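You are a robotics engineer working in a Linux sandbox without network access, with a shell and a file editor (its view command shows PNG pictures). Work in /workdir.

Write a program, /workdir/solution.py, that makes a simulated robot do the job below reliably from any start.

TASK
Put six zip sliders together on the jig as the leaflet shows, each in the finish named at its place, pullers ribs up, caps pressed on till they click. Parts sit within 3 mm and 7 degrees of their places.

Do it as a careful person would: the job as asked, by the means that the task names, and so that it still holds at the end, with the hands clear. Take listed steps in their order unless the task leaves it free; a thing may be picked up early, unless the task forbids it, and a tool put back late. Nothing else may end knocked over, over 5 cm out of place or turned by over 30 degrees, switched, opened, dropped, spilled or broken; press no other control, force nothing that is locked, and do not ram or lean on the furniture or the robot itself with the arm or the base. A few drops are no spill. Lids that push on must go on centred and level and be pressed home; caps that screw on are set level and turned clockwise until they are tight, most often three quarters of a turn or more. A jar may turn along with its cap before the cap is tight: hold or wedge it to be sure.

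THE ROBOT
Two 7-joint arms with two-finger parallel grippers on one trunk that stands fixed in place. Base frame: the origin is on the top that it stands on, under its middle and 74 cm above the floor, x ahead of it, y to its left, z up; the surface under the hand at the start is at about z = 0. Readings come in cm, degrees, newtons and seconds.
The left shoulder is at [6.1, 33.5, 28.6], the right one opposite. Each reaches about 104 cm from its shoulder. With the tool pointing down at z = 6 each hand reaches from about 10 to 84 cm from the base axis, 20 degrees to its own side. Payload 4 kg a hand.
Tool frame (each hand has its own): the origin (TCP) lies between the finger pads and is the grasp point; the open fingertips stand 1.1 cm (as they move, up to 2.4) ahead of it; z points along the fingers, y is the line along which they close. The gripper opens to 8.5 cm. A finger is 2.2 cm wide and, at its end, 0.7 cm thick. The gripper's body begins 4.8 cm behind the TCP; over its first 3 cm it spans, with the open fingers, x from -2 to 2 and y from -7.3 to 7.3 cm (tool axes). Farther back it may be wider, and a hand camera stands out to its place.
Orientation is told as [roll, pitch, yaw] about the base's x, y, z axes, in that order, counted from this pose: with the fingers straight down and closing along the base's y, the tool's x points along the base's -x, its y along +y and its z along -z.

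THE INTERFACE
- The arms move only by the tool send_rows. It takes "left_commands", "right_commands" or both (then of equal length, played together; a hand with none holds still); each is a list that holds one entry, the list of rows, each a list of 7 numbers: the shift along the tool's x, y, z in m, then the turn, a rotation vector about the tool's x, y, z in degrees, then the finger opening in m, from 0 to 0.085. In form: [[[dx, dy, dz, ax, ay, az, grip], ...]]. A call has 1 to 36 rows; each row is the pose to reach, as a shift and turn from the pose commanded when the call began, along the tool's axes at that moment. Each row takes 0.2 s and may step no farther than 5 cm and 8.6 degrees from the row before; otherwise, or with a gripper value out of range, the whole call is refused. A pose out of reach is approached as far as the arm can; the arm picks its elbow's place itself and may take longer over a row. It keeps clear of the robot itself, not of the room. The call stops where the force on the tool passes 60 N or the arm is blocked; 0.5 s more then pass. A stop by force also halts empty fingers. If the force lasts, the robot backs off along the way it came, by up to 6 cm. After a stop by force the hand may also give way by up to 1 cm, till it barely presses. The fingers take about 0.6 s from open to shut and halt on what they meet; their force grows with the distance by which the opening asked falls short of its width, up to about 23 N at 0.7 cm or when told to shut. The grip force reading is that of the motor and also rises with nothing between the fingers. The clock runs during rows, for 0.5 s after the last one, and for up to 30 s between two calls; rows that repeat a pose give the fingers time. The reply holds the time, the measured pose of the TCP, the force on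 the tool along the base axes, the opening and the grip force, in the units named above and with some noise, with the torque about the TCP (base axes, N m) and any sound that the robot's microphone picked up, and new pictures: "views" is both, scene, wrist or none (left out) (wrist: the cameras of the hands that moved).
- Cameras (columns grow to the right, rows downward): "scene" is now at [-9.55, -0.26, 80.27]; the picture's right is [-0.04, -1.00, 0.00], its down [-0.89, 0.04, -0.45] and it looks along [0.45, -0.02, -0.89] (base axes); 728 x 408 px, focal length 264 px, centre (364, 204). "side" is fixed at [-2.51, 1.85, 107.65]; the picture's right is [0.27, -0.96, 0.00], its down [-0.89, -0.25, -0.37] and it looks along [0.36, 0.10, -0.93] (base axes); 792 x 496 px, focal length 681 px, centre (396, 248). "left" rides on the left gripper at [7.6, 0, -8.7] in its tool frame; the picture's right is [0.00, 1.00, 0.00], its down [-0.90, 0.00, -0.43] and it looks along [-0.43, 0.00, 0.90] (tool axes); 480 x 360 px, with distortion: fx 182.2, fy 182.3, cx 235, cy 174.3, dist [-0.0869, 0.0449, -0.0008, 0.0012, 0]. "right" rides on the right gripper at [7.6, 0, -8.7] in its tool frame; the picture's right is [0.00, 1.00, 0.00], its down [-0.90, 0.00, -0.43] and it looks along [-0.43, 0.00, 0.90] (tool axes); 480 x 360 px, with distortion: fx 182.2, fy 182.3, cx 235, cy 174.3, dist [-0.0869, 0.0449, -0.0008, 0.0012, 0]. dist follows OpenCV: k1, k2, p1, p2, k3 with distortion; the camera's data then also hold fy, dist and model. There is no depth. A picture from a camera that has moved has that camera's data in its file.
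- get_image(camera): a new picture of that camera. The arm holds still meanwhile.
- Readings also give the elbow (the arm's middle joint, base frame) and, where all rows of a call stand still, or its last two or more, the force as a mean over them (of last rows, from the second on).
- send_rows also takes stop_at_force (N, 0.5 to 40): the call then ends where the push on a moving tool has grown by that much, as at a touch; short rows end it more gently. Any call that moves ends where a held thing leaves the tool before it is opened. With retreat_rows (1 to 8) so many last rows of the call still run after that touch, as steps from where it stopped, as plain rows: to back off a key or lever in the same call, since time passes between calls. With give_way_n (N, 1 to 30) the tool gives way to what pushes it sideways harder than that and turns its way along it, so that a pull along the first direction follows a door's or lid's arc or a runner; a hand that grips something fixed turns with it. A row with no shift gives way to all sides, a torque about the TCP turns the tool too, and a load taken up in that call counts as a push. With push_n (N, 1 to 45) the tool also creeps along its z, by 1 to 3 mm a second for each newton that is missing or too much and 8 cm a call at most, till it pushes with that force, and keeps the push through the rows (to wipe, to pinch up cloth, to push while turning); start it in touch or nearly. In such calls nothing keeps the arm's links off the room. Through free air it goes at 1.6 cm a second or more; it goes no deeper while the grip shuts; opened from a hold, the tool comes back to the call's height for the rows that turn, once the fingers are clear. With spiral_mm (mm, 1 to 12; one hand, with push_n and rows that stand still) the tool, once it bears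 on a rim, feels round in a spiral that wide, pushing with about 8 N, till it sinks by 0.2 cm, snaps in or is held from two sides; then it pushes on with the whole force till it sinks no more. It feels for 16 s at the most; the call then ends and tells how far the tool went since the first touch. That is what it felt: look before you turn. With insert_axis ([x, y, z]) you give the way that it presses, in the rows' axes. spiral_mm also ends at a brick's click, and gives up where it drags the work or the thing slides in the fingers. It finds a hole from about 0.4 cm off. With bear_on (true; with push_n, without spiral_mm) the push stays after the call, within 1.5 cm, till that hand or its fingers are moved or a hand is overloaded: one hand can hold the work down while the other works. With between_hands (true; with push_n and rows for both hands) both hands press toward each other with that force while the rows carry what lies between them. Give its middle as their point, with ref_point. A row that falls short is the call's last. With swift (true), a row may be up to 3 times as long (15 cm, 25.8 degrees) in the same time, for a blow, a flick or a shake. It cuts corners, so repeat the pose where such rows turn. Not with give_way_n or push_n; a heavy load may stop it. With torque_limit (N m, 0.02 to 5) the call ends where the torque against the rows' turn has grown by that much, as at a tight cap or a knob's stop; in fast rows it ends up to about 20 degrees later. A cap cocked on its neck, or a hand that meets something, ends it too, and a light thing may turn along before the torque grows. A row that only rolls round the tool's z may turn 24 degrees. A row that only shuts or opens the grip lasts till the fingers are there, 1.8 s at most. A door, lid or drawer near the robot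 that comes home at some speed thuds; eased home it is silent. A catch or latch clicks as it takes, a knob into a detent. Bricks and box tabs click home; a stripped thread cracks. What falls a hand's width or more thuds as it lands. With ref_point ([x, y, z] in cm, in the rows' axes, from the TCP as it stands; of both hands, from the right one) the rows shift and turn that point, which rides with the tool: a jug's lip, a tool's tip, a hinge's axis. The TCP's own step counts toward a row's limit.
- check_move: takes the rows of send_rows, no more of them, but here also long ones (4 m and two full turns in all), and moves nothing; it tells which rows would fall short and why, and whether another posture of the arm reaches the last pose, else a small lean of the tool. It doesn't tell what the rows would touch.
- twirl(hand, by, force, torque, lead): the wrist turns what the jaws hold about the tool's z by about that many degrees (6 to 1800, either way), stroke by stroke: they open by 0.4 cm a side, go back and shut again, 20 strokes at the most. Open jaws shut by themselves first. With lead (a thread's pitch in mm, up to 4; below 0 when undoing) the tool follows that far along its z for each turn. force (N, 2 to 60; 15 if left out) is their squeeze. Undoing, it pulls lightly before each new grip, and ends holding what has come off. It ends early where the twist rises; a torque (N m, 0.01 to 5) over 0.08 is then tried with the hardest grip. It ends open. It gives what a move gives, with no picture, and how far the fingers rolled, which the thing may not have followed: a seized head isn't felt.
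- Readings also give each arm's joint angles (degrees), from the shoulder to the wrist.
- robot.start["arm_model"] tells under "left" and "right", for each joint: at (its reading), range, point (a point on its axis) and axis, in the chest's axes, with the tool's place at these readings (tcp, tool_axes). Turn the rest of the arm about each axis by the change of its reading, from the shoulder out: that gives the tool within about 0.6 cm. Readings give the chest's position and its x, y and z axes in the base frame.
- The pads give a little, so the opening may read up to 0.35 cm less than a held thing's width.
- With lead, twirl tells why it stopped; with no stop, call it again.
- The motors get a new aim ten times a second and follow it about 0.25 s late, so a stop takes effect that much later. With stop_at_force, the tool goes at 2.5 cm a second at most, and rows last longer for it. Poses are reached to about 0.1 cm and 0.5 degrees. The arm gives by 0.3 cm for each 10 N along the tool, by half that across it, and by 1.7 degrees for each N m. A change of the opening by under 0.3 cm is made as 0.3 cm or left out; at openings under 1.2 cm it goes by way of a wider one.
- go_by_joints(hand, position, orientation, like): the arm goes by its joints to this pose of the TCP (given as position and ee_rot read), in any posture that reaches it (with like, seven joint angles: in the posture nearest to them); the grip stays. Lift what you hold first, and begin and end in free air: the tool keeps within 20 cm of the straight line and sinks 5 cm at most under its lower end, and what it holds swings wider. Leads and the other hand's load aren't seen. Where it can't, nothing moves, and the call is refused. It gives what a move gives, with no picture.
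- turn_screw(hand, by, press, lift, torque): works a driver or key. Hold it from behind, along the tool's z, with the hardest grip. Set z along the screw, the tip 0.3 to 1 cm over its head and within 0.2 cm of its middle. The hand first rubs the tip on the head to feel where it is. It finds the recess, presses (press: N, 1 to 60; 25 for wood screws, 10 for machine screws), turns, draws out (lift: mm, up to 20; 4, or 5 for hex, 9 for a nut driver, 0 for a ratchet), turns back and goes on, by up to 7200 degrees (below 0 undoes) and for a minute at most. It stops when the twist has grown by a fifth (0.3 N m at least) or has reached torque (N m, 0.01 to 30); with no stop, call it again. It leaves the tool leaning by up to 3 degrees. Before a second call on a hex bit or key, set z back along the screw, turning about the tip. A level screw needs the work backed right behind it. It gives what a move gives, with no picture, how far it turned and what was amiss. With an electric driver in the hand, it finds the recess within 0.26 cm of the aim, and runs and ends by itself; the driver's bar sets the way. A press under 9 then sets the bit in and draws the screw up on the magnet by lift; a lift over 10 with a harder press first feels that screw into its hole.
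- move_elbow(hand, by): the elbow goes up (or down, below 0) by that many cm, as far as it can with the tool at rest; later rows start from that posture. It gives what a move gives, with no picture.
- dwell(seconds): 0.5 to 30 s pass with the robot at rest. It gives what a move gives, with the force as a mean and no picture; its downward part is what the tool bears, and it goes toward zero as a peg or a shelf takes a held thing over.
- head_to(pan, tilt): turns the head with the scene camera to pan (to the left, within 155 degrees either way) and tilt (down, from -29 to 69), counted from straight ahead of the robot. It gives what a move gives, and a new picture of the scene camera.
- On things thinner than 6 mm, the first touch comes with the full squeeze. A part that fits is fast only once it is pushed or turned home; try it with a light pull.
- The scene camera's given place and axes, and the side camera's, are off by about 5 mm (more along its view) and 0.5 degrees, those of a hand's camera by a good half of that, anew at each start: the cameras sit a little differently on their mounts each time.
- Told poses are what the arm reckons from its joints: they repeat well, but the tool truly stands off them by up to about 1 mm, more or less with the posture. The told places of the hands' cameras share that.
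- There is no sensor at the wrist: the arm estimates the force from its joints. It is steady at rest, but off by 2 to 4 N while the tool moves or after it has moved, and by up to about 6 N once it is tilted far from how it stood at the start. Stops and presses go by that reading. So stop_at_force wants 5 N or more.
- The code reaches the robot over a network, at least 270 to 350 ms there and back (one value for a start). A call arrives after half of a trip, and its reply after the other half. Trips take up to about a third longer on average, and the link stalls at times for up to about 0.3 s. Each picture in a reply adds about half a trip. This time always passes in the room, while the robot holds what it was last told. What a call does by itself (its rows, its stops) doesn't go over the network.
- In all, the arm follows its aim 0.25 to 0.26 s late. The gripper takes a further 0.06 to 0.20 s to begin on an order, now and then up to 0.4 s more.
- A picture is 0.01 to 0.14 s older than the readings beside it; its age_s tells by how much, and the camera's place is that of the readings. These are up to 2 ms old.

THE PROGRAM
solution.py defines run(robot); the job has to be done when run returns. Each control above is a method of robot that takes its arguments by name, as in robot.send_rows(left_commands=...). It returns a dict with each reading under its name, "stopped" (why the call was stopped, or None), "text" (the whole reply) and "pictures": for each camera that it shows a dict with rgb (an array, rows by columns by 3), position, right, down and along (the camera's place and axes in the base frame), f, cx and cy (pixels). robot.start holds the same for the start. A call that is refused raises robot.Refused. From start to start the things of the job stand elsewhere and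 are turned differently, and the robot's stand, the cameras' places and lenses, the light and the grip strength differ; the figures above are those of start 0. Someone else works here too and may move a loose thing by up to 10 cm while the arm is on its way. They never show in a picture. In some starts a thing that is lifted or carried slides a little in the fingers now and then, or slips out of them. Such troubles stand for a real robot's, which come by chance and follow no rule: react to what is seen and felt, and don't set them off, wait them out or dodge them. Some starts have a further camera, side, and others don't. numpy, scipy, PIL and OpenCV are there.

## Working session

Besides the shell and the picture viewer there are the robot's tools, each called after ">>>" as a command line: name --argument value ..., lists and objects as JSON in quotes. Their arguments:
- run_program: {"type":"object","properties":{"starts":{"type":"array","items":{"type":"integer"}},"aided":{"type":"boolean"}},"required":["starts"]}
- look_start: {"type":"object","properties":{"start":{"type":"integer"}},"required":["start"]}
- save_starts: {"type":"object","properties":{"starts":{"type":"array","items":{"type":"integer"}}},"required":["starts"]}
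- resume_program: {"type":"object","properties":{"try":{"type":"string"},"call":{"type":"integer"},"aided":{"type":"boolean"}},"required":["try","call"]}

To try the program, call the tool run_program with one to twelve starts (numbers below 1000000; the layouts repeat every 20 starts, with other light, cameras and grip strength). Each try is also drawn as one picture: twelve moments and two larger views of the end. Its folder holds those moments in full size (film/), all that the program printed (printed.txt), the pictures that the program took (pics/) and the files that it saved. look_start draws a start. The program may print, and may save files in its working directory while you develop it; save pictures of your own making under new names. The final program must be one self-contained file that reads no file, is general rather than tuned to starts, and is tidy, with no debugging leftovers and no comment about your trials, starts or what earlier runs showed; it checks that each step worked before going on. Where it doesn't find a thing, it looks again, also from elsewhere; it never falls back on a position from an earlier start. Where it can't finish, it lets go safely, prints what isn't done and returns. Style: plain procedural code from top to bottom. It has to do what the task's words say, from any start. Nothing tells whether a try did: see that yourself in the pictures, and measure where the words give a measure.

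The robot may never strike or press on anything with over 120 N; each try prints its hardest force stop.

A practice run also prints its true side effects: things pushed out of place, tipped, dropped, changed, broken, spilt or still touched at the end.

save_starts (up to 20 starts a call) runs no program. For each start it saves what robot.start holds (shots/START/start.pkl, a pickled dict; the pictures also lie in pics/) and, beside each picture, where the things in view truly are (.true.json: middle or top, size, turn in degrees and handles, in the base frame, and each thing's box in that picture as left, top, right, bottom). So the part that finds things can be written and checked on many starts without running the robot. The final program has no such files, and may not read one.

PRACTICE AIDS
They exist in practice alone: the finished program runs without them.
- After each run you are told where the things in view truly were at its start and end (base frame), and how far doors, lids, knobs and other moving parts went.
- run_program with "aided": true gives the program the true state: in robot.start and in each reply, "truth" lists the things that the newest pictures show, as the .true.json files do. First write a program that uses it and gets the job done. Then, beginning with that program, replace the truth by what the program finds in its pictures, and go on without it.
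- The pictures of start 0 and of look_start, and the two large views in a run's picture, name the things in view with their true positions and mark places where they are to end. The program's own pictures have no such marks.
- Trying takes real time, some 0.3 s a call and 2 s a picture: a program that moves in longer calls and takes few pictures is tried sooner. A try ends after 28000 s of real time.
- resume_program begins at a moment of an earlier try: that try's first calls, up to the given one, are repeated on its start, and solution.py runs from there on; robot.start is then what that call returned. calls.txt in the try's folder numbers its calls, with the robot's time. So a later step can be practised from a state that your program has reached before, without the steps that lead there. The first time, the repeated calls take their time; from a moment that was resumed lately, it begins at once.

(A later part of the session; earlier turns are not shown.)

```bash
cd /workdir; wc runs/034_start161/dev.txt; grep -n "" runs/034_start161/dev.txt | cut -c1-220 | head -260
```

```text
  421  5611 31371 runs/034_start161/dev.txt
1:14.0 {'gold': 0.92, 'silver': 0.38, 'black': 0.3}
2:8.399999999999999 {'gold': 0.38, 'silver': 0.52, 'black': 0.89}
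3:2.8 {'gold': 0.48, 'silver': 0.89, 'black': 0.48}
4:-2.8 {'gold': 0.38, 'silver': 0.51, 'black': 0.81}
5:-8.399999999999999 {'gold': 0.48, 'silver': 0.82, 'black': 0.49}
6:-14.0 {'gold': 0.84, 'silver': 0.36, 'black': 0.27}
7:  examine p16 [28.7, 38.5] black body [29.12, 37.51, 0.75] y-53 t0 flat s7.7 tr2.5 [0.77, 0.75, 0.8] [0.0, -1.2] 
8:  examine p19 [40.1, 32.3] black body [38.47, 32.2, 1.37] y-158 t30 LEAN s5.9 tr1.9 [0.63, 0.61, 0.65] [0.1, -1.4] 
9:  examine p22 [19.7, 28.7] gold body [18.6, 29.06, 1.7] y170 t0 flat s10.1 tr2.8 [0.75, 0.78, 0.78] [1.3, -0.4] 
10:  elbow left [-44.1, 45.5, -64.4, 123.9, 57.5, 49.9, 62.5] [26.6, 54.21, 58.49]
11:  !! call 48 left [39.48, 33.71, 7.6] aim [39.5, 33.7, 7.6] None ['left hand out of reach, approached as far as the arm can: row 1']
12:  elbow now [-14.4, 27.8, -17.3, 125.0, 16.7, 29.3, 103.9] [24.7, 38.39, 65.91]
13:  examine p25 [31.1, 28.7] gold body [31.91, 28.61, 1.71] y-14 t0 flat s7.4 tr2.0 [0.74, 0.55, 0.55] [1.7, -0.6] 
14:  examine p28 [26.5, 23.7] silver body [26.73, 22.77, 1.67] y-93 t0 flat s7.5 tr2.1 [0.64, 0.59, 0.57] [0.1, 0.2] 
15:  examine p28 [22.3, 23.3] silver body [22.43, 22.46, 1.66] y-89 t0 flat s8.1 tr2.3 [0.65, 0.78, 0.67] [0.1, 0.2] 
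16:  examine p31 [37.6, 11.3] silver puller [39.61, 11.65, 1.88] y2 t0 flat s12.8 tr3.0 [0.84, 0.68, 0.7] [0.1, 0.4, 'ribs', 2.3] 
17:  examine p34 [38.0, 6.1] gold puller [39.59, 6.19, 1.89] y-3 t0 flat s6.5 tr1.5 [0.61, 0.5, 0.61] [1.5, -0.1, 'ribs', 3.5] 
18:  examine p37 [41.6, 0.9] black puller [39.64, 1.19, 1.91] y1 t0 flat s7.1 tr2.0 [0.55, 0.59, 0.54] [0.1, -0.7, 'ribs', 4.7] 
19:  examine p40 [38.0, -4.3] gold puller [39.57, -4.13, 1.91] y-1 t0 flat s6.5 tr1.6 [0.63, 0.49, 0.6] [1.5, -0.1, 'ribs', 4.1] 
20:  examine p43 [37.8, -9.3] silver puller [39.6, -9.14, 1.92] y3 t0 flat s12.4 tr3.0 [0.81, 0.66, 0.71] [0.1, 0.5, 'ribs', 4.1] 
21:  examine p46 [41.6, -15.3] black puller [39.62, -14.57, 1.92] y-2 t0 flat s7.5 tr2.1 [0.61, 0.58, 0.56] [0.1, -0.9, 'ribs', 2.9] 
22:  examine p49 [17.4, -21.5] silver cap [18.07, -21.53, 1.31] y-173 t0 flat s3.1 tr1.7 [0.55, 0.51, 0.45] [0.1, 0.3] 
23:  examine p52 [30.2, -23.9] black cap [29.49, -24.07, 1.31] y12 t0 flat s2.7 tr1.8 [0.74, 0.47, 0.69] [-0.0, -1.0] 
24:  examine p55 [37.4, -24.1] gold cap [36.96, -24.07, 1.3] y-174 t0 flat s2.8 tr1.6 [0.77, 0.49, 0.63] [1.4, -0.3] 
25:  examine p55 [39.0, -27.7] gold cap [38.34, -27.76, 1.3] y-4 t0 flat s1.8 tr1.0 [0.67, 0.53, 0.65] [1.5, -0.2] 
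26:  examine p58 [30.4, -31.9] silver cap [30.08, -31.97, 1.3] y-17 t0 flat s4.1 tr2.3 [0.67, 0.78, 0.54] [0.0, 0.2] 
27:  examine p61 [44.6, -34.3] None
28:  examine p64 [16.2, -34.7] black cap [14.98, -34.44, 0.39] y69 t0 flat s3.4 tr2.2 [0.6, 0.68, 0.61] [-0.0, -1.1] 
29:jig [27.82, -1.5, 1.9] leaflet [-0.3, 0.5, -0.0] ['g', 'b', 's', 'b', 's', 'g'] t 307.7 missing set() 18
30:PLAN t307 c90 0 gold body [31.91, 28.61, 1.71] y-14 t0 left w1.7 o3.3 cost 6.4 lean 0 stop [22.24, 12.51, 2.74] y-0 t0
31:  check 0.11 [0.53]
32:  shut c95 [33.33, 28.23, 3.49] F [-0.8, -0.2, -0.5] w 1.73 
33:  put down c98 [23.74, 12.49, 4.57] F [-1.9, 0.0, -1.1] w 1.73 
34:  again p68 [22.3, 12.5] gold body [22.19, 12.46, 2.68] y0 t0 flat s8.6 tr2.4 [0.77, 0.61, 0.66] [1.2, -0.1] 
35:PLAN t341 c103 0 gold body [22.19, 12.46, 2.68] y0 t0 left w1.7 o3.3 cost 0.2 lean 0 FIT
36:  holder [ 0.02 -0.12  0.  ] [0.67 0.56 0.63]
37:  check 0.1 [0.69]
38:  shut c107 [23.74, 12.42, 4.53] F [-0.7, -0.4, -0.5] w 1.73 
39:  lined up c108 [23.75, 12.42, 4.52] F [-1.0, -0.6, 2.5] w 1.73 
40:  slid short 0.04 c109 [27.61, 12.44, 4.52] F [-5.7, -0.8, 4.6] w 1.73 
41:  seat p72 body [-0.07, 0.0, 0.0] [-0.0, -0.0, 0.3] s8.2 [0.7, 0.73, 0.81] 
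42:  holder [ 0.02 -0.12  0.  ] [0.51 0.63 0.66]
43:PLAN t370 c115 0 gold puller [39.59, 6.19, 1.89] y-3 t0 left w1.7 o3.3 cost 9.1 lean 15 FIT
44:  check 0.09 [0.65]
45:  shut c119 [39.49, 6.19, 4.38] F [-2.0, -0.3, 0.0] w 1.68 
46:  laid c123 [28.58, 12.4, 5.58] F [-1.0, 1.1, -1.2] w 1.68 
47:  seat p76 puller [0.0, -0.05, 0.0] [-0.2, 3.2, 0.4] s9.1 [0.72, 0.65, 0.69] 
48:  holder [ 0.05 -0.09  0.  ] [0.42 0.54 0.59]
49:  seat p76 body [-0.09, -0.02, 0.0] [0.0, 0.0, 1.5] s5.2 [0.69, 0.61, 0.67] 
50:PLAN t402 c128 0 gold cap [38.34, -27.76, 1.3] y-4 t0 right w0.9 o2.5 cost 0.3 lean 0 FIT
51:  holder [-0.03 -0.02 -0.  ] [0.52 0.61 0.52]
52:  seat p79 body [-0.01, -0.05, 0.0] [0.0, -0.0, -0.2] s6.1 [0.86, 0.63, 0.68] 
53:  seat p79 puller [-0.03, -0.06, 0.0] [1.5, 2.3, -0.3] s11.6 [0.75, 0.65, 0.7] 
54:  check 0.12 [0.83]
55:  shut c137 [38.36, -27.73, 3.53] F [0.1, -1.0, 2.4] w 0.92 
56:  set (0, 0) 0.49 c144 [25.93, 12.48, 6.12] F [-1.7, -3.6, 7.0] w 0.92 
57:  set (0.2, 0) 0.49 c148 [26.02, 12.47, 6.12] F [-0.5, -3.3, 7.1] w 0.92 
58:  set (-0.2, 0) 0.08 c152 [25.68, 12.47, 5.71] F [2.1, 1.2, 1.4] w 0.92 
59:  press 0.10: 0.15 c157 [25.81, 12.53, 6.36] F [-1.1, -1.4, 4.9] w 0.0 
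60:  press 0.45: 0.14 c158 [25.82, 12.55, 6.33] F [-1.6, -2.2, 11.1] w 0.0 
61:  !! call 159 ['heard: snap']
62:  press 0.70: 0.04 c159 [25.79, 12.53, 6.22] F [-2.1, -2.5, 13.6] w 0.0 SNAP
63:  nudged -4.15 c162 [23.66, 12.49, 5.62] F [-3.5, -1.4, 0.2] w 0.0 
64:PLAN t479 c163 1 black body [29.12, 37.51, 0.75] y-53 t0 left w1.7 o3.3 cost 11.8 lean 10 stop [22.23, 6.91, 2.74] y-0 t0
65:  by joints right [23.6, 20.5, 56.2, 107.1, -19.2, 62.5, 20.0]
66:  check 0.15 [0.63]
67:  shut c169 [30.17, 36.14, 2.73] F [-1.2, -0.9, -0.1] w 1.76 
68:  put down c173 [23.98, 6.92, 4.71] F [-2.1, 0.1, -0.5] w 1.76 
69:  again p84 [22.3, 6.9] black body [22.11, 6.86, 2.65] y-1 t0 flat s7.6 tr2.3 [0.61, 0.61, 0.63] [0.0, -0.8] 
70:PLAN t519 c178 1 black body [22.11, 6.86, 2.65] y-1 t0 left w1.7 o3.3 cost 0.3 lean 0 FIT
71:  holder [ 0.04 -0.12 -0.  ] [0.71 0.7  0.62]
72:  check 0.05 [0.63]
73:  shut c182 [23.61, 6.8, 4.47] F [-1.1, 0.9, -0.6] w 1.76 
74:  lined up c183 [23.62, 6.79, 4.46] F [-1.1, 1.2, 1.9] w 1.76 
75:  slid short 0.05 c184 [27.57, 6.81, 4.45] F [-5.8, 1.0, 3.7] w 1.76 
76:  seat p88 body [-0.03, 0.13, -0.0] [0.0, 0.0, 0.4] s5.2 [0.56, 0.49, 0.47] 
77:  holder [ 0.05 -0.02  0.  ] [0.53 0.44 0.49]
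78:PLAN t548 c190 2 silver body [22.43, 22.46, 1.66] y-89 t0 right w1.7 o3.3 cost 8.8 lean 0 stop [22.23, 1.31, 2.74] y-0 t0
79:  check 0.16 [0.75]
80:  shut c195 [22.42, 20.89, 3.45] F [0.4, 1.2, -0.6] w 1.76 
81:lost silver body [22.4, 22.6, 2.7]
82:  examine p95 [22.9, 20.9] silver body [22.91, 22.43, 1.68] y-89 t0 flat s6.6 tr1.8 [0.57, 0.69, 0.57] [0.1, 0.3] 
83:PLAN t594 c206 2 silver body [22.91, 22.43, 1.68] y-89 t0 right w1.7 o2.4 cost 11.3 lean 0 stop [22.23, 1.31, 2.74] y-0 t0
84:  check 0.16 [0.74]
85:  shut c212 [22.99, 20.97, 3.48] F [1.5, -0.3, 2.7] w 1.76 
86:  put down c215 [23.76, 1.35, 4.58] F [1.6, 0.0, -0.9] w 1.76 
87:  elbow right [25.9, 45.2, -55.3, 115.2, 51.5, 47.9, 68.7] [32.89, -20.8, 58.61]
88:  !! call 218 right [23.75, 1.32, 7.05] aim [23.8, 1.4, 7.1] None ['right hand out of reach, approached as far as the arm can: row 1']
89:  elbow now [50.9, 32.5, -15.8, 116.2, 15.1, 33.1, 103.0] [20.6, -16.01, 64.2]
90:  again p99 [22.3, 1.4] silver body [22.29, 1.34, 2.67] y0 t0 flat s8.6 tr2.4 [0.69, 0.66, 0.73] [-0.0, 0.4] 
91:PLAN t636 c221 2 silver body [22.29, 1.34, 2.67] y0 t0 right w1.7 o3.3 cost 0.4 lean 0 FIT
92:  holder [-0.02 -0.05 -0.  ] [0.54 0.65 0.58]
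93:  check 0.09 [0.64]
94:  shut c225 [23.78, 1.38, 4.45] F [1.2, 0.4, 0.0] w 1.73 
95:  lined up c226 [23.78, 1.34, 4.47] F [0.6, 0.9, 2.2] w 1.73 
96:  slid short -0.07 c227 [27.62, 1.31, 4.43] F [-4.9, 2.0, 2.3] w 1.73 
97:  seat p103 body [-0.07, 0.0, 0.0] [-0.0, -0.0, 0.3] s7.4 [0.56, 0.59, 0.68] 
98:  holder [-0.06 -0.02 -0.  ] [0.65 0.66 0.61]
99:PLAN t667 c233 3 black body [38.47, 32.2, 1.37] y-158 t30 left w1.7 o3.3 cost 11.9 lean 20 stop [22.22, -4.29, 2.74] y-0 t0
100:  check 0.04 [0.68]
101:  shut c238 [37.37, 32.26, 3.49] F [-2.5, -0.1, 1.2] w 1.76 
102:  put down c243 [23.73, -4.36, 4.61] F [-1.2, 0.6, 3.5] w 1.76 
103:  again p107 [22.3, -4.4] black body [22.21, -4.3, 2.66] y-0 t0 flat s7.1 tr2.3 [0.61, 0.69, 0.66] [0.0, -1.0] 
104:PLAN t711 c248 3 black body [22.21, -4.3, 2.66] y-0 t0 left w1.7 o3.3 cost 0.5 lean 0 FIT
105:  holder [ 0.11 -0.02 -0.  ] [0.53 0.48 0.54]
106:  check 0.15 [0.64]
107:  shut c252 [23.77, -4.33, 4.47] F [-2.1, 0.3, 0.1] w 1.76 
108:  lined up c253 [23.77, -4.34, 4.46] F [-2.3, 0.5, 2.5] w 1.76 
109:  slid short -0.02 c254 [27.75, -4.42, 4.5] F [-2.9, 0.5, 3.1] w 1.76 
110:  seat p111 body [-0.1, -0.03, 0.0] [-0.0, 0.0, 0.3] s6.0 [0.65, 0.48, 0.57] 
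111:  holder [ 0.01 -0.06 -0.  ] [0.58 0.52 0.51]
112:PLAN t741 c260 4 silver body [26.73, 22.77, 1.67] y-93 t0 right w1.7 o3.3 cost 9.3 lean 0 stop [22.21, -9.89, 2.74] y-0 t0
113:  by joints left [27.6, 24.0, 64.0, 107.1, -24.1, 64.2, 25.8]
114:  check 0.1 [0.78]
115:  shut c266 [26.62, 21.36, 3.48] F [1.0, 2.0, 0.5] w 1.76 
116:  put down c270 [23.7, -9.9, 4.53] F [0.9, 2.7, 0.9] w 1.76 
117:  again p115 [22.3, -9.9] silver body [22.4, -9.91, 2.66] y0 t0 flat s8.6 tr2.4 [0.69, 0.65, 0.7] [-0.0, 0.4] 
118:PLAN t782 c275 4 silver body [22.4, -9.91, 2.66] y0 t0 right w1.7 o3.3 cost 0.3 lean 0 FIT
119:  holder [ 0.02 -0.05 -0.  ] [0.52 0.61 0.51]
120:  check 0.17 [0.71]
121:  shut c280 [23.91, -9.85, 4.45] F [0.9, 1.5, 0.9] w 1.73 
122:  lined up c281 [23.91, -9.96, 4.45] F [0.9, 1.4, 4.4] w 1.73 
123:  slid short -0.06 c282 [27.66, -9.92, 4.47] F [-4.7, 4.1, 1.8] w 1.73 
124:  seat p119 body [-0.07, 0.06, -0.0] [-0.0, -0.0, -0.3] s7.0 [0.63, 0.54, 0.58] 
125:  holder [-0.04  0.01  0.  ] [0.66 0.66 0.61]
126:PLAN t813 c288 5 gold body [18.6, 29.06, 1.7] y170 t0 right w1.7 o3.3 cost 12.7 lean 0 stop [22.2, -15.49, 2.74] y-0 t0
127:  check 0.07 [0.86]
128:  shut c292 [17.16, 29.32, 3.49] F [2.0, 0.0, 1.4] w 1.76 
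129:  put down c296 [23.73, -15.51, 4.54] F [0.2, 1.9, -0.6] w 1.76 
130:  again p123 [22.3, -15.5] gold body [22.3, -15.53, 2.7] y-0 t0 flat s10.5 tr2.9 [0.69, 0.77, 0.68] [1.5, -0.3] 
131:PLAN t847 c301 5 gold body [22.3, -15.53, 2.7] y-0 t0 right w1.7 o3.3 cost 1.6 lean 0 FIT
132:  holder [ 0.06 -0.05 -0.  ] [0.53 0.67 0.4 ]
133:  check 0.08 [0.71]
134:  shut c306 [23.82, -15.53, 4.55] F [1.3, 0.9, 0.4] w 1.76 
135:  lined up c307 [23.82, -15.52, 4.55] F [0.3, 0.3, 4.7] w 1.76 
136:  slid short -0.01 c308 [27.65, -15.51, 4.5] F [-4.3, 3.1, 1.9] w 1.76 
137:  seat p127 body [-0.1, 0.05, 0.0] [0.0, -0.0, 0.4] s9.1 [0.69, 0.71, 0.73] 
138:  holder [-0.03  0.03  0.  ] [0.64 0.54 0.64]
139:PLAN t879 c314 1 black puller [39.64, 1.19, 1.91] y1 t0 left w1.7 o3.3 cost 9.2 lean 15 FIT
140:  check 0.08 [0.63]
141:  shut c319 [39.59, 1.2, 4.36] F [-1.1, 0.2, 0.7] w 1.68 
142:  laid c323 [28.7, 6.88, 5.58] F [-1.8, -0.5, 0.1] w 1.68 
143:  seat p131 puller [0.02, -0.02, 0.0] [1.4, 0.9, -0.3] s7.3 [0.56, 0.53, 0.49] 
144:  holder [0.08 0.   0.  ] [0.43 0.46 0.4 ]
145:  seat p131 body [-0.04, 0.0, 0.0] [-0.0, -0.0, -0.2] s3.7 [0.57, 0.47, 0.54] 
146:PLAN t915 c328 2 silver puller [39.6, -9.14, 1.92] y3 t0 left w1.7 o3.3 cost 9.2 lean 15 FIT
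147:  holder [0.05 0.03 0.  ] [0.38 0.46 0.54]
148:  seat p134 body [-0.05, -0.09, 0.0] [0.0, 0.0, 1.0] s6.3 [0.61, 0.62, 0.61] 
149:  check 0.07 [0.77]
150:  shut c335 [39.45, -9.13, 4.42] F [-1.0, -0.3, 0.5] w 1.68 
151:  laid c339 [28.55, 1.29, 5.72] F [-0.7, -1.3, -0.3] w 1.68 
152:  seat p138 puller [0.0, -0.02, 0.02] [1.1, 0.5, -0.3] s10.0 [0.71, 0.74, 0.66] 
153:  holder [0.02 0.01 0.  ] [0.48 0.4  0.44]
154:  seat p138 body [-0.03, -0.08, 0.0] [0.0, -0.0, 1.0] s4.9 [0.81, 0.48, 0.69] 
155:PLAN t955 c344 3 black puller [39.62, -14.57, 1.92] y-2 t0 left w1.7 o3.3 cost 9.1 lean 15 FIT
156:  check 0.11 [0.68]
157:  shut c349 [40.05, -14.67, 4.19] F [-0.8, -0.5, 1.0] w 1.68 
158:  laid c353 [29.12, -4.34, 5.42] F [-1.6, -0.9, 0.1] w 1.68 
159:  elbow left [16.5, 57.7, -60.6, 94.2, 38.7, 63.2, 94.0] [40.0, 23.79, 51.5]
160:  !! call 356 left [29.8, -4.32, 7.89] aim [29.8, -4.3, 7.9] None ['left hand out of reach, approached as far as the arm can: row 1']
161:  elbow now [39.1, 42.1, -16.3, 95.3, -1.3, 53.2, 128.5] [28.09, 15.7, 59.88]
162:  seat p142 puller [0.06, 0.01, -0.0] [-0.5, 1.8, 0.1] s6.4 [0.5, 0.61, 0.5] 
163:  holder [ 0.16 -0.08 -0.  ] [0.51 0.29 0.45]
164:  seat p142 body [-0.02, 0.08, -0.0] [-0.0, -0.0, -0.6] s4.4 [0.68, 0.64, 0.62] 
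165:PLAN t996 c359 4 silver puller [39.61, 11.65, 1.88] y2 t0 left w6.0 o7.6 cost 12.0 lean 15 stop [39.74, 11.49, 1.98] y-0 t0
166:  check 0.05 [0.57]
167:  shut c363 [39.6, 11.74, 3.21] F [-1.2, 1.1, 0.7] w 5.92 
168:  put down c366 [39.72, 11.57, 3.25] F [-0.4, 0.1, 2.0] w 5.92 
169:  again p146 [39.7, 11.5] silver puller [39.72, 11.48, 1.89] y-0 t0 flat s12.3 tr2.9 [0.81, 0.73, 0.73] [0.1, 0.4, 'ribs', 2.8] 
170:PLAN t1024 c372 4 silver puller [39.72, 11.48, 1.89] y-0 t0 left w6.0 o7.6 cost 12.0 lean 15 stop [39.74, 11.49, 1.98] y-0 t0
171:  check 0.04 [0.5]
172:  shut c376 [39.76, 11.49, 3.28] F [-0.9, 0.9, 0.4] w 5.92 
173:  put down c379 [39.72, 11.53, 3.27] F [-0.7, 1.2, 1.1] w 5.92 
174:  again p150 [39.7, 11.5] silver puller [39.67, 11.56, 1.9] y0 t0 flat s12.4 tr3.0 [0.81, 0.73, 0.74] [0.1, 0.4, 'ribs', 2.4] 
175:PLAN t1051 c385 4 silver puller [39.67, 11.56, 1.9] y0 t0 left w6.0 o7.6 cost 12.0 lean 15 stop [39.74, 11.49, 1.98] y-0 t0
176:  check 0.05 [0.56]
177:  shut c389 [39.68, 11.58, 3.22] F [-0.7, 0.9, 0.8] w 5.92 
178:  put down c392 [39.78, 11.55, 3.39] F [-0.9, 1.0, -0.2] w 5.92 
179:  again p154 [39.8, 11.5] silver puller [39.75, 11.5, 1.9] y0 t0 flat s12.5 tr3.0 [0.81, 0.75, 0.72] [0.1, 0.4, 'ribs', 3.0] 
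180:PLAN t1080 c398 4 silver puller [39.75, 11.5, 1.9] y0 t0 left w6.0 o7.6 cost 12.0 lean 15 stop [39.74, 11.49, 1.98] y-0 t0
181:  check 0.02 [0.48]
182:  shut c402 [39.76, 11.51, 3.27] F [-0.6, 0.8, 1.9] w 5.92 
183:  put down c405 [39.78, 11.57, 3.33] F [-0.6, 2.0, 1.5] w 5.92 
184:  again p158 [39.8, 11.6] silver puller [39.76, 11.52, 1.91] y1 t0 flat s12.6 tr3.0 [0.82, 0.74, 0.74] [0.1, 0.4, 'ribs', 2.3] 
185:PLAN t1108 c411 4 silver puller [39.76, 11.52, 1.91] y1 t0 left w6.0 o7.6 cost 12.0 lean 15 stop [39.74, 11.49, 1.98] y-0 t0
186:  check 0.11 [0.58]
187:  shut c415 [39.82, 11.56, 3.21] F [-0.1, 1.2, 1.4] w 5.92 
188:  put down c418 [39.76, 11.58, 3.32] F [0.7, 0.5, -0.4] w 5.92 
189:  again p162 [39.8, 11.5] silver puller [39.76, 11.55, 1.91] y0 t0 flat s12.4 tr3.0 [0.8, 0.73, 0.74] [0.1, 0.4, 'ribs', 2.6] 
190:PLAN t1136 c424 4 silver puller [39.76, 11.55, 1.91] y0 t0 left w6.0 o7.6 cost 12.0 lean 15 stop [39.74, 11.49, 1.98] y-0 t0
191:  check 0.04 [0.46]
192:  shut c428 [39.79, 11.67, 3.33] F [-0.6, 1.0, 0.6] w 5.92 
193:  put down c431 [39.74, 11.59, 3.3] F [-0.2, 1.4, -0.5] w 5.92 
194:  again p166 [39.7, 11.5] silver puller [39.69, 11.55, 1.91] y-0 t0 flat s12.1 tr2.9 [0.83, 0.73, 0.64] [0.1, 0.4, 'ribs', 2.2] 
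195:PLAN t1164 c437 4 silver puller [39.69, 11.55, 1.91] y-0 t0 left w6.0 o7.6 cost 12.0 lean 15 stop [39.74, 11.49, 1.98] y-0 t0
196:  check 0.04 [0.51]
197:  shut c441 [39.71, 11.58, 3.22] F [-0.4, 0.1, 0.8] w 5.92 
198:  put down c444 [39.74, 11.6, 3.32] F [-0.9, 1.1, 0.4] w 5.92 
199:  again p170 [39.7, 11.6] silver puller [39.75, 11.54, 1.91] y0 t0 flat s12.5 tr3.0 [0.81, 0.74, 0.71] [0.1, 0.4, 'ribs', 3.2] 
200:PLAN t1193 c450 4 silver puller [39.75, 11.54, 1.91] y0 t0 left w6.0 o7.6 cost 12.0 lean 15 stop [39.74, 11.49, 1.98] y-0 t0
201:  check 0.12 [0.59]
202:  shut c454 [39.75, 11.65, 3.23] F [-0.8, 0.2, -0.2] w 5.92 
203:  put down c457 [39.74, 11.64, 3.31] F [-1.1, 0.7, 0.2] w 5.92 
204:  again p174 [39.7, 11.5] silver puller [39.72, 11.51, 1.9] y0 t0 flat s12.7 tr3.0 [0.82, 0.74, 0.76] [0.1, 0.4, 'ribs', 2.6] 
205:PLAN t1221 c463 5 gold puller [39.57, -4.13, 1.91] y-1 t0 left w1.7 o3.3 cost 9.2 lean 15 FIT
206:  holder [ 0.12 -0.02  0.  ] [0.41 0.36 0.39]
207:  seat p177 body [-0.05, -0.04, 0.0] [0.0, 0.0, 0.1] s7.7 [0.79, 0.76, 0.52] 
208:  check 0.06 [0.68]
209:  shut c470 [39.45, -4.13, 4.39] F [-1.9, -0.2, 1.5] w 1.68 
210:  laid c474 [28.64, -15.57, 5.63] F [-0.6, -1.0, 0.9] w 1.68 
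211:  seat p181 puller [0.06, -0.01, -0.0] [0.1, 1.9, 0.1] s9.6 [0.71, 0.73, 0.58] 
212:  holder [ 0.06 -0.05  0.  ] [0.37 0.37 0.31]
213:  seat p181 body [-0.03, -0.04, 0.0] [0.0, -0.0, -0.2] s4.9 [0.59, 0.6, 0.49] 
214:PLAN t1264 c479 4 silver puller [39.72, 11.51, 1.9] y0 t0 left w6.0 o7.6 cost 12.0 lean 15 stop [39.74, 11.49, 1.98] y-0 t0
215:  check 0.03 [0.49]
216:  shut c483 [39.76, 11.53, 3.29] F [-0.4, 0.4, 0.4] w 5.92 
217:  put down c486 [39.75, 11.54, 3.31] F [-0.5, -0.4, 1.2] w 5.92 
218:  again p185 [39.7, 11.5] silver puller [39.71, 11.5, 1.9] y-0 t0 flat s12.5 tr3.0 [0.81, 0.76, 0.75] [0.1, 0.4, 'ribs', 2.5] 
219:PLAN t1293 c492 4 silver puller [39.71, 11.5, 1.9] y-0 t0 left w6.0 o7.6 cost 12.0 lean 15 stop [39.74, 11.49, 1.98] y-0 t0
220:  check 0.03 [0.53]
221:  shut c496 [39.66, 11.59, 3.19] F [0.3, -0.1, 0.9] w 5.92 
222:  put down c499 [39.77, 11.54, 3.28] F [-0.1, 0.5, -0.2] w 5.92 
223:  again p189 [39.8, 11.4] silver puller [39.76, 11.44, 1.9] y0 t0 flat s12.5 tr3.0 [0.82, 0.75, 0.7] [0.1, 0.4, 'ribs', 2.6] 
224:PLAN t1321 c505 4 silver puller [39.76, 11.44, 1.9] y0 t0 left w6.0 o7.6 cost 12.0 lean 15 stop [39.74, 11.49, 1.98] y-0 t0
225:  check 0.04 [0.53]
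226:  shut c509 [39.78, 11.5, 3.27] F [0.7, 0.5, 1.4] w 5.92 
227:  put down c512 [39.8, 11.53, 3.37] F [0.2, 0.7, -0.3] w 5.92 
228:  again p193 [39.8, 11.5] silver puller [39.75, 11.45, 1.89] y-0 t0 flat s12.1 tr2.9 [0.8, 0.75, 0.76] [0.1, 0.4, 'ribs', 2.8] 
229:PLAN t1349 c518 4 silver puller [39.75, 11.45, 1.89] y-0 t0 left w6.0 o7.6 cost 12.0 lean 15 stop [39.74, 11.49, 1.98] y-0 t0
230:  check 0.02 [0.53]
231:  shut c522 [39.71, 11.56, 3.24] F [0.4, 1.0, -0.2] w 5.92 
232:  put down c525 [39.8, 11.53, 3.31] F [-0.6, 0.5, 0.8] w 5.92 
233:  again p197 [39.8, 11.4] silver puller [39.78, 11.4, 1.91] y0 t0 flat s12.6 tr3.0 [0.81, 0.73, 0.74] [0.1, 0.4, 'ribs', 3.5] 
234:PLAN t1377 c531 4 silver puller [39.78, 11.4, 1.91] y0 t0 left w1.7 o3.3 cost 11.5 lean 15 stop [39.74, 11.49, 1.98] y-0 t0
235:  check 0.07 [0.81]
236:  shut c535 [39.42, 11.38, 3.99] F [-0.3, 0.6, -0.3] w 1.73 
237:  put down c538 [39.44, 11.45, 4.1] F [0.1, 0.2, 0.0] w 1.68 
238:  again p201 [39.8, 11.4] silver puller [39.75, 11.41, 1.9] y-0 t0 flat s12.5 tr3.0 [0.78, 0.74, 0.77] [0.1, 0.3, 'ribs', 3.5] 
239:PLAN t1406 c544 4 silver puller [39.75, 11.41, 1.9] y-0 t0 left w6.0 o7.6 cost 12.0 lean 15 stop [39.74, 11.49, 1.98] y-0 t0
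240:  check 0.11 [0.54]
241:  shut c548 [39.75, 11.5, 3.26] F [0.7, 0.0, 0.7] w 5.92 
242:  put down c551 [39.74, 11.59, 3.26] F [-1.2, 0.5, 0.0] w 5.92 
243:  again p205 [39.7, 11.5] silver puller [39.76, 11.57, 1.91] y0 t0 flat s12.5 tr3.0 [0.81, 0.72, 0.74] [0.1, 0.4, 'ribs', 2.6] 
244:PLAN t1436 c557 4 silver puller [39.76, 11.57, 1.91] y0 t0 left w6.0 o7.6 cost 12.0 lean 15 stop [39.74, 11.49, 1.98] y-0 t0
245:  check 0.04 [0.5]
246:  shut c561 [39.76, 11.56, 3.25] F [-0.7, 0.7, -0.3] w 5.92 
247:  put down c564 [39.75, 11.49, 3.29] F [-0.6, 1.4, -0.1] w 5.92 
248:  again p209 [39.8, 11.5] silver puller [39.72, 11.44, 1.91] y-0 t0 flat s12.6 tr3.0 [0.81, 0.75, 0.75] [0.1, 0.4, 'ribs', 2.7] 
249:PLAN t1464 c570 4 silver puller [39.72, 11.44, 1.91] y-0 t0 left w6.0 o7.6 cost 12.0 lean 15 stop [39.74, 11.49, 1.98] y-0 t0
250:  check 0.04 [0.52]
251:  shut c574 [39.75, 11.48, 3.21] F [-0.6, 1.4, 0.5] w 5.92 
252:  put down c577 [39.75, 11.54, 3.33] F [-0.6, 1.0, -0.5] w 5.92 
253:  again p213 [39.8, 11.5] silver puller [39.72, 11.5, 1.9] y0 t0 flat s12.4 tr2.9 [0.82, 0.75, 0.73] [0.1, 0.4, 'ribs', 2.4] 
254:PLAN t1493 c583 4 silver puller [39.72, 11.5, 1.9] y0 t0 left w6.0 o7.6 cost 12.0 lean 15 stop [39.74, 11.49, 1.98] y-0 t0
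255:  check 0.04 [0.45]
256:  shut c587 [39.73, 11.57, 3.25] F [-0.9, 0.9, 0.2] w 5.92 
257:  put down c590 [39.73, 11.51, 3.33] F [-1.3, 1.2, -1.0] w 5.92 
258:  again p217 [39.7, 11.4] silver puller [39.75, 11.44, 1.89] y0 t0 flat s12.4 tr3.0 [0.82, 0.75, 0.76] [0.1, 0.4, 'ribs', 2.2] 
259:PLAN t1522 c596 4 silver puller [39.75, 11.44, 1.89] y0 t0 left w6.0 o7.6 cost 12.0 lean 15 stop [39.74, 11.49, 1.98] y-0 t0
260:  check 0.05 [0.54]
```

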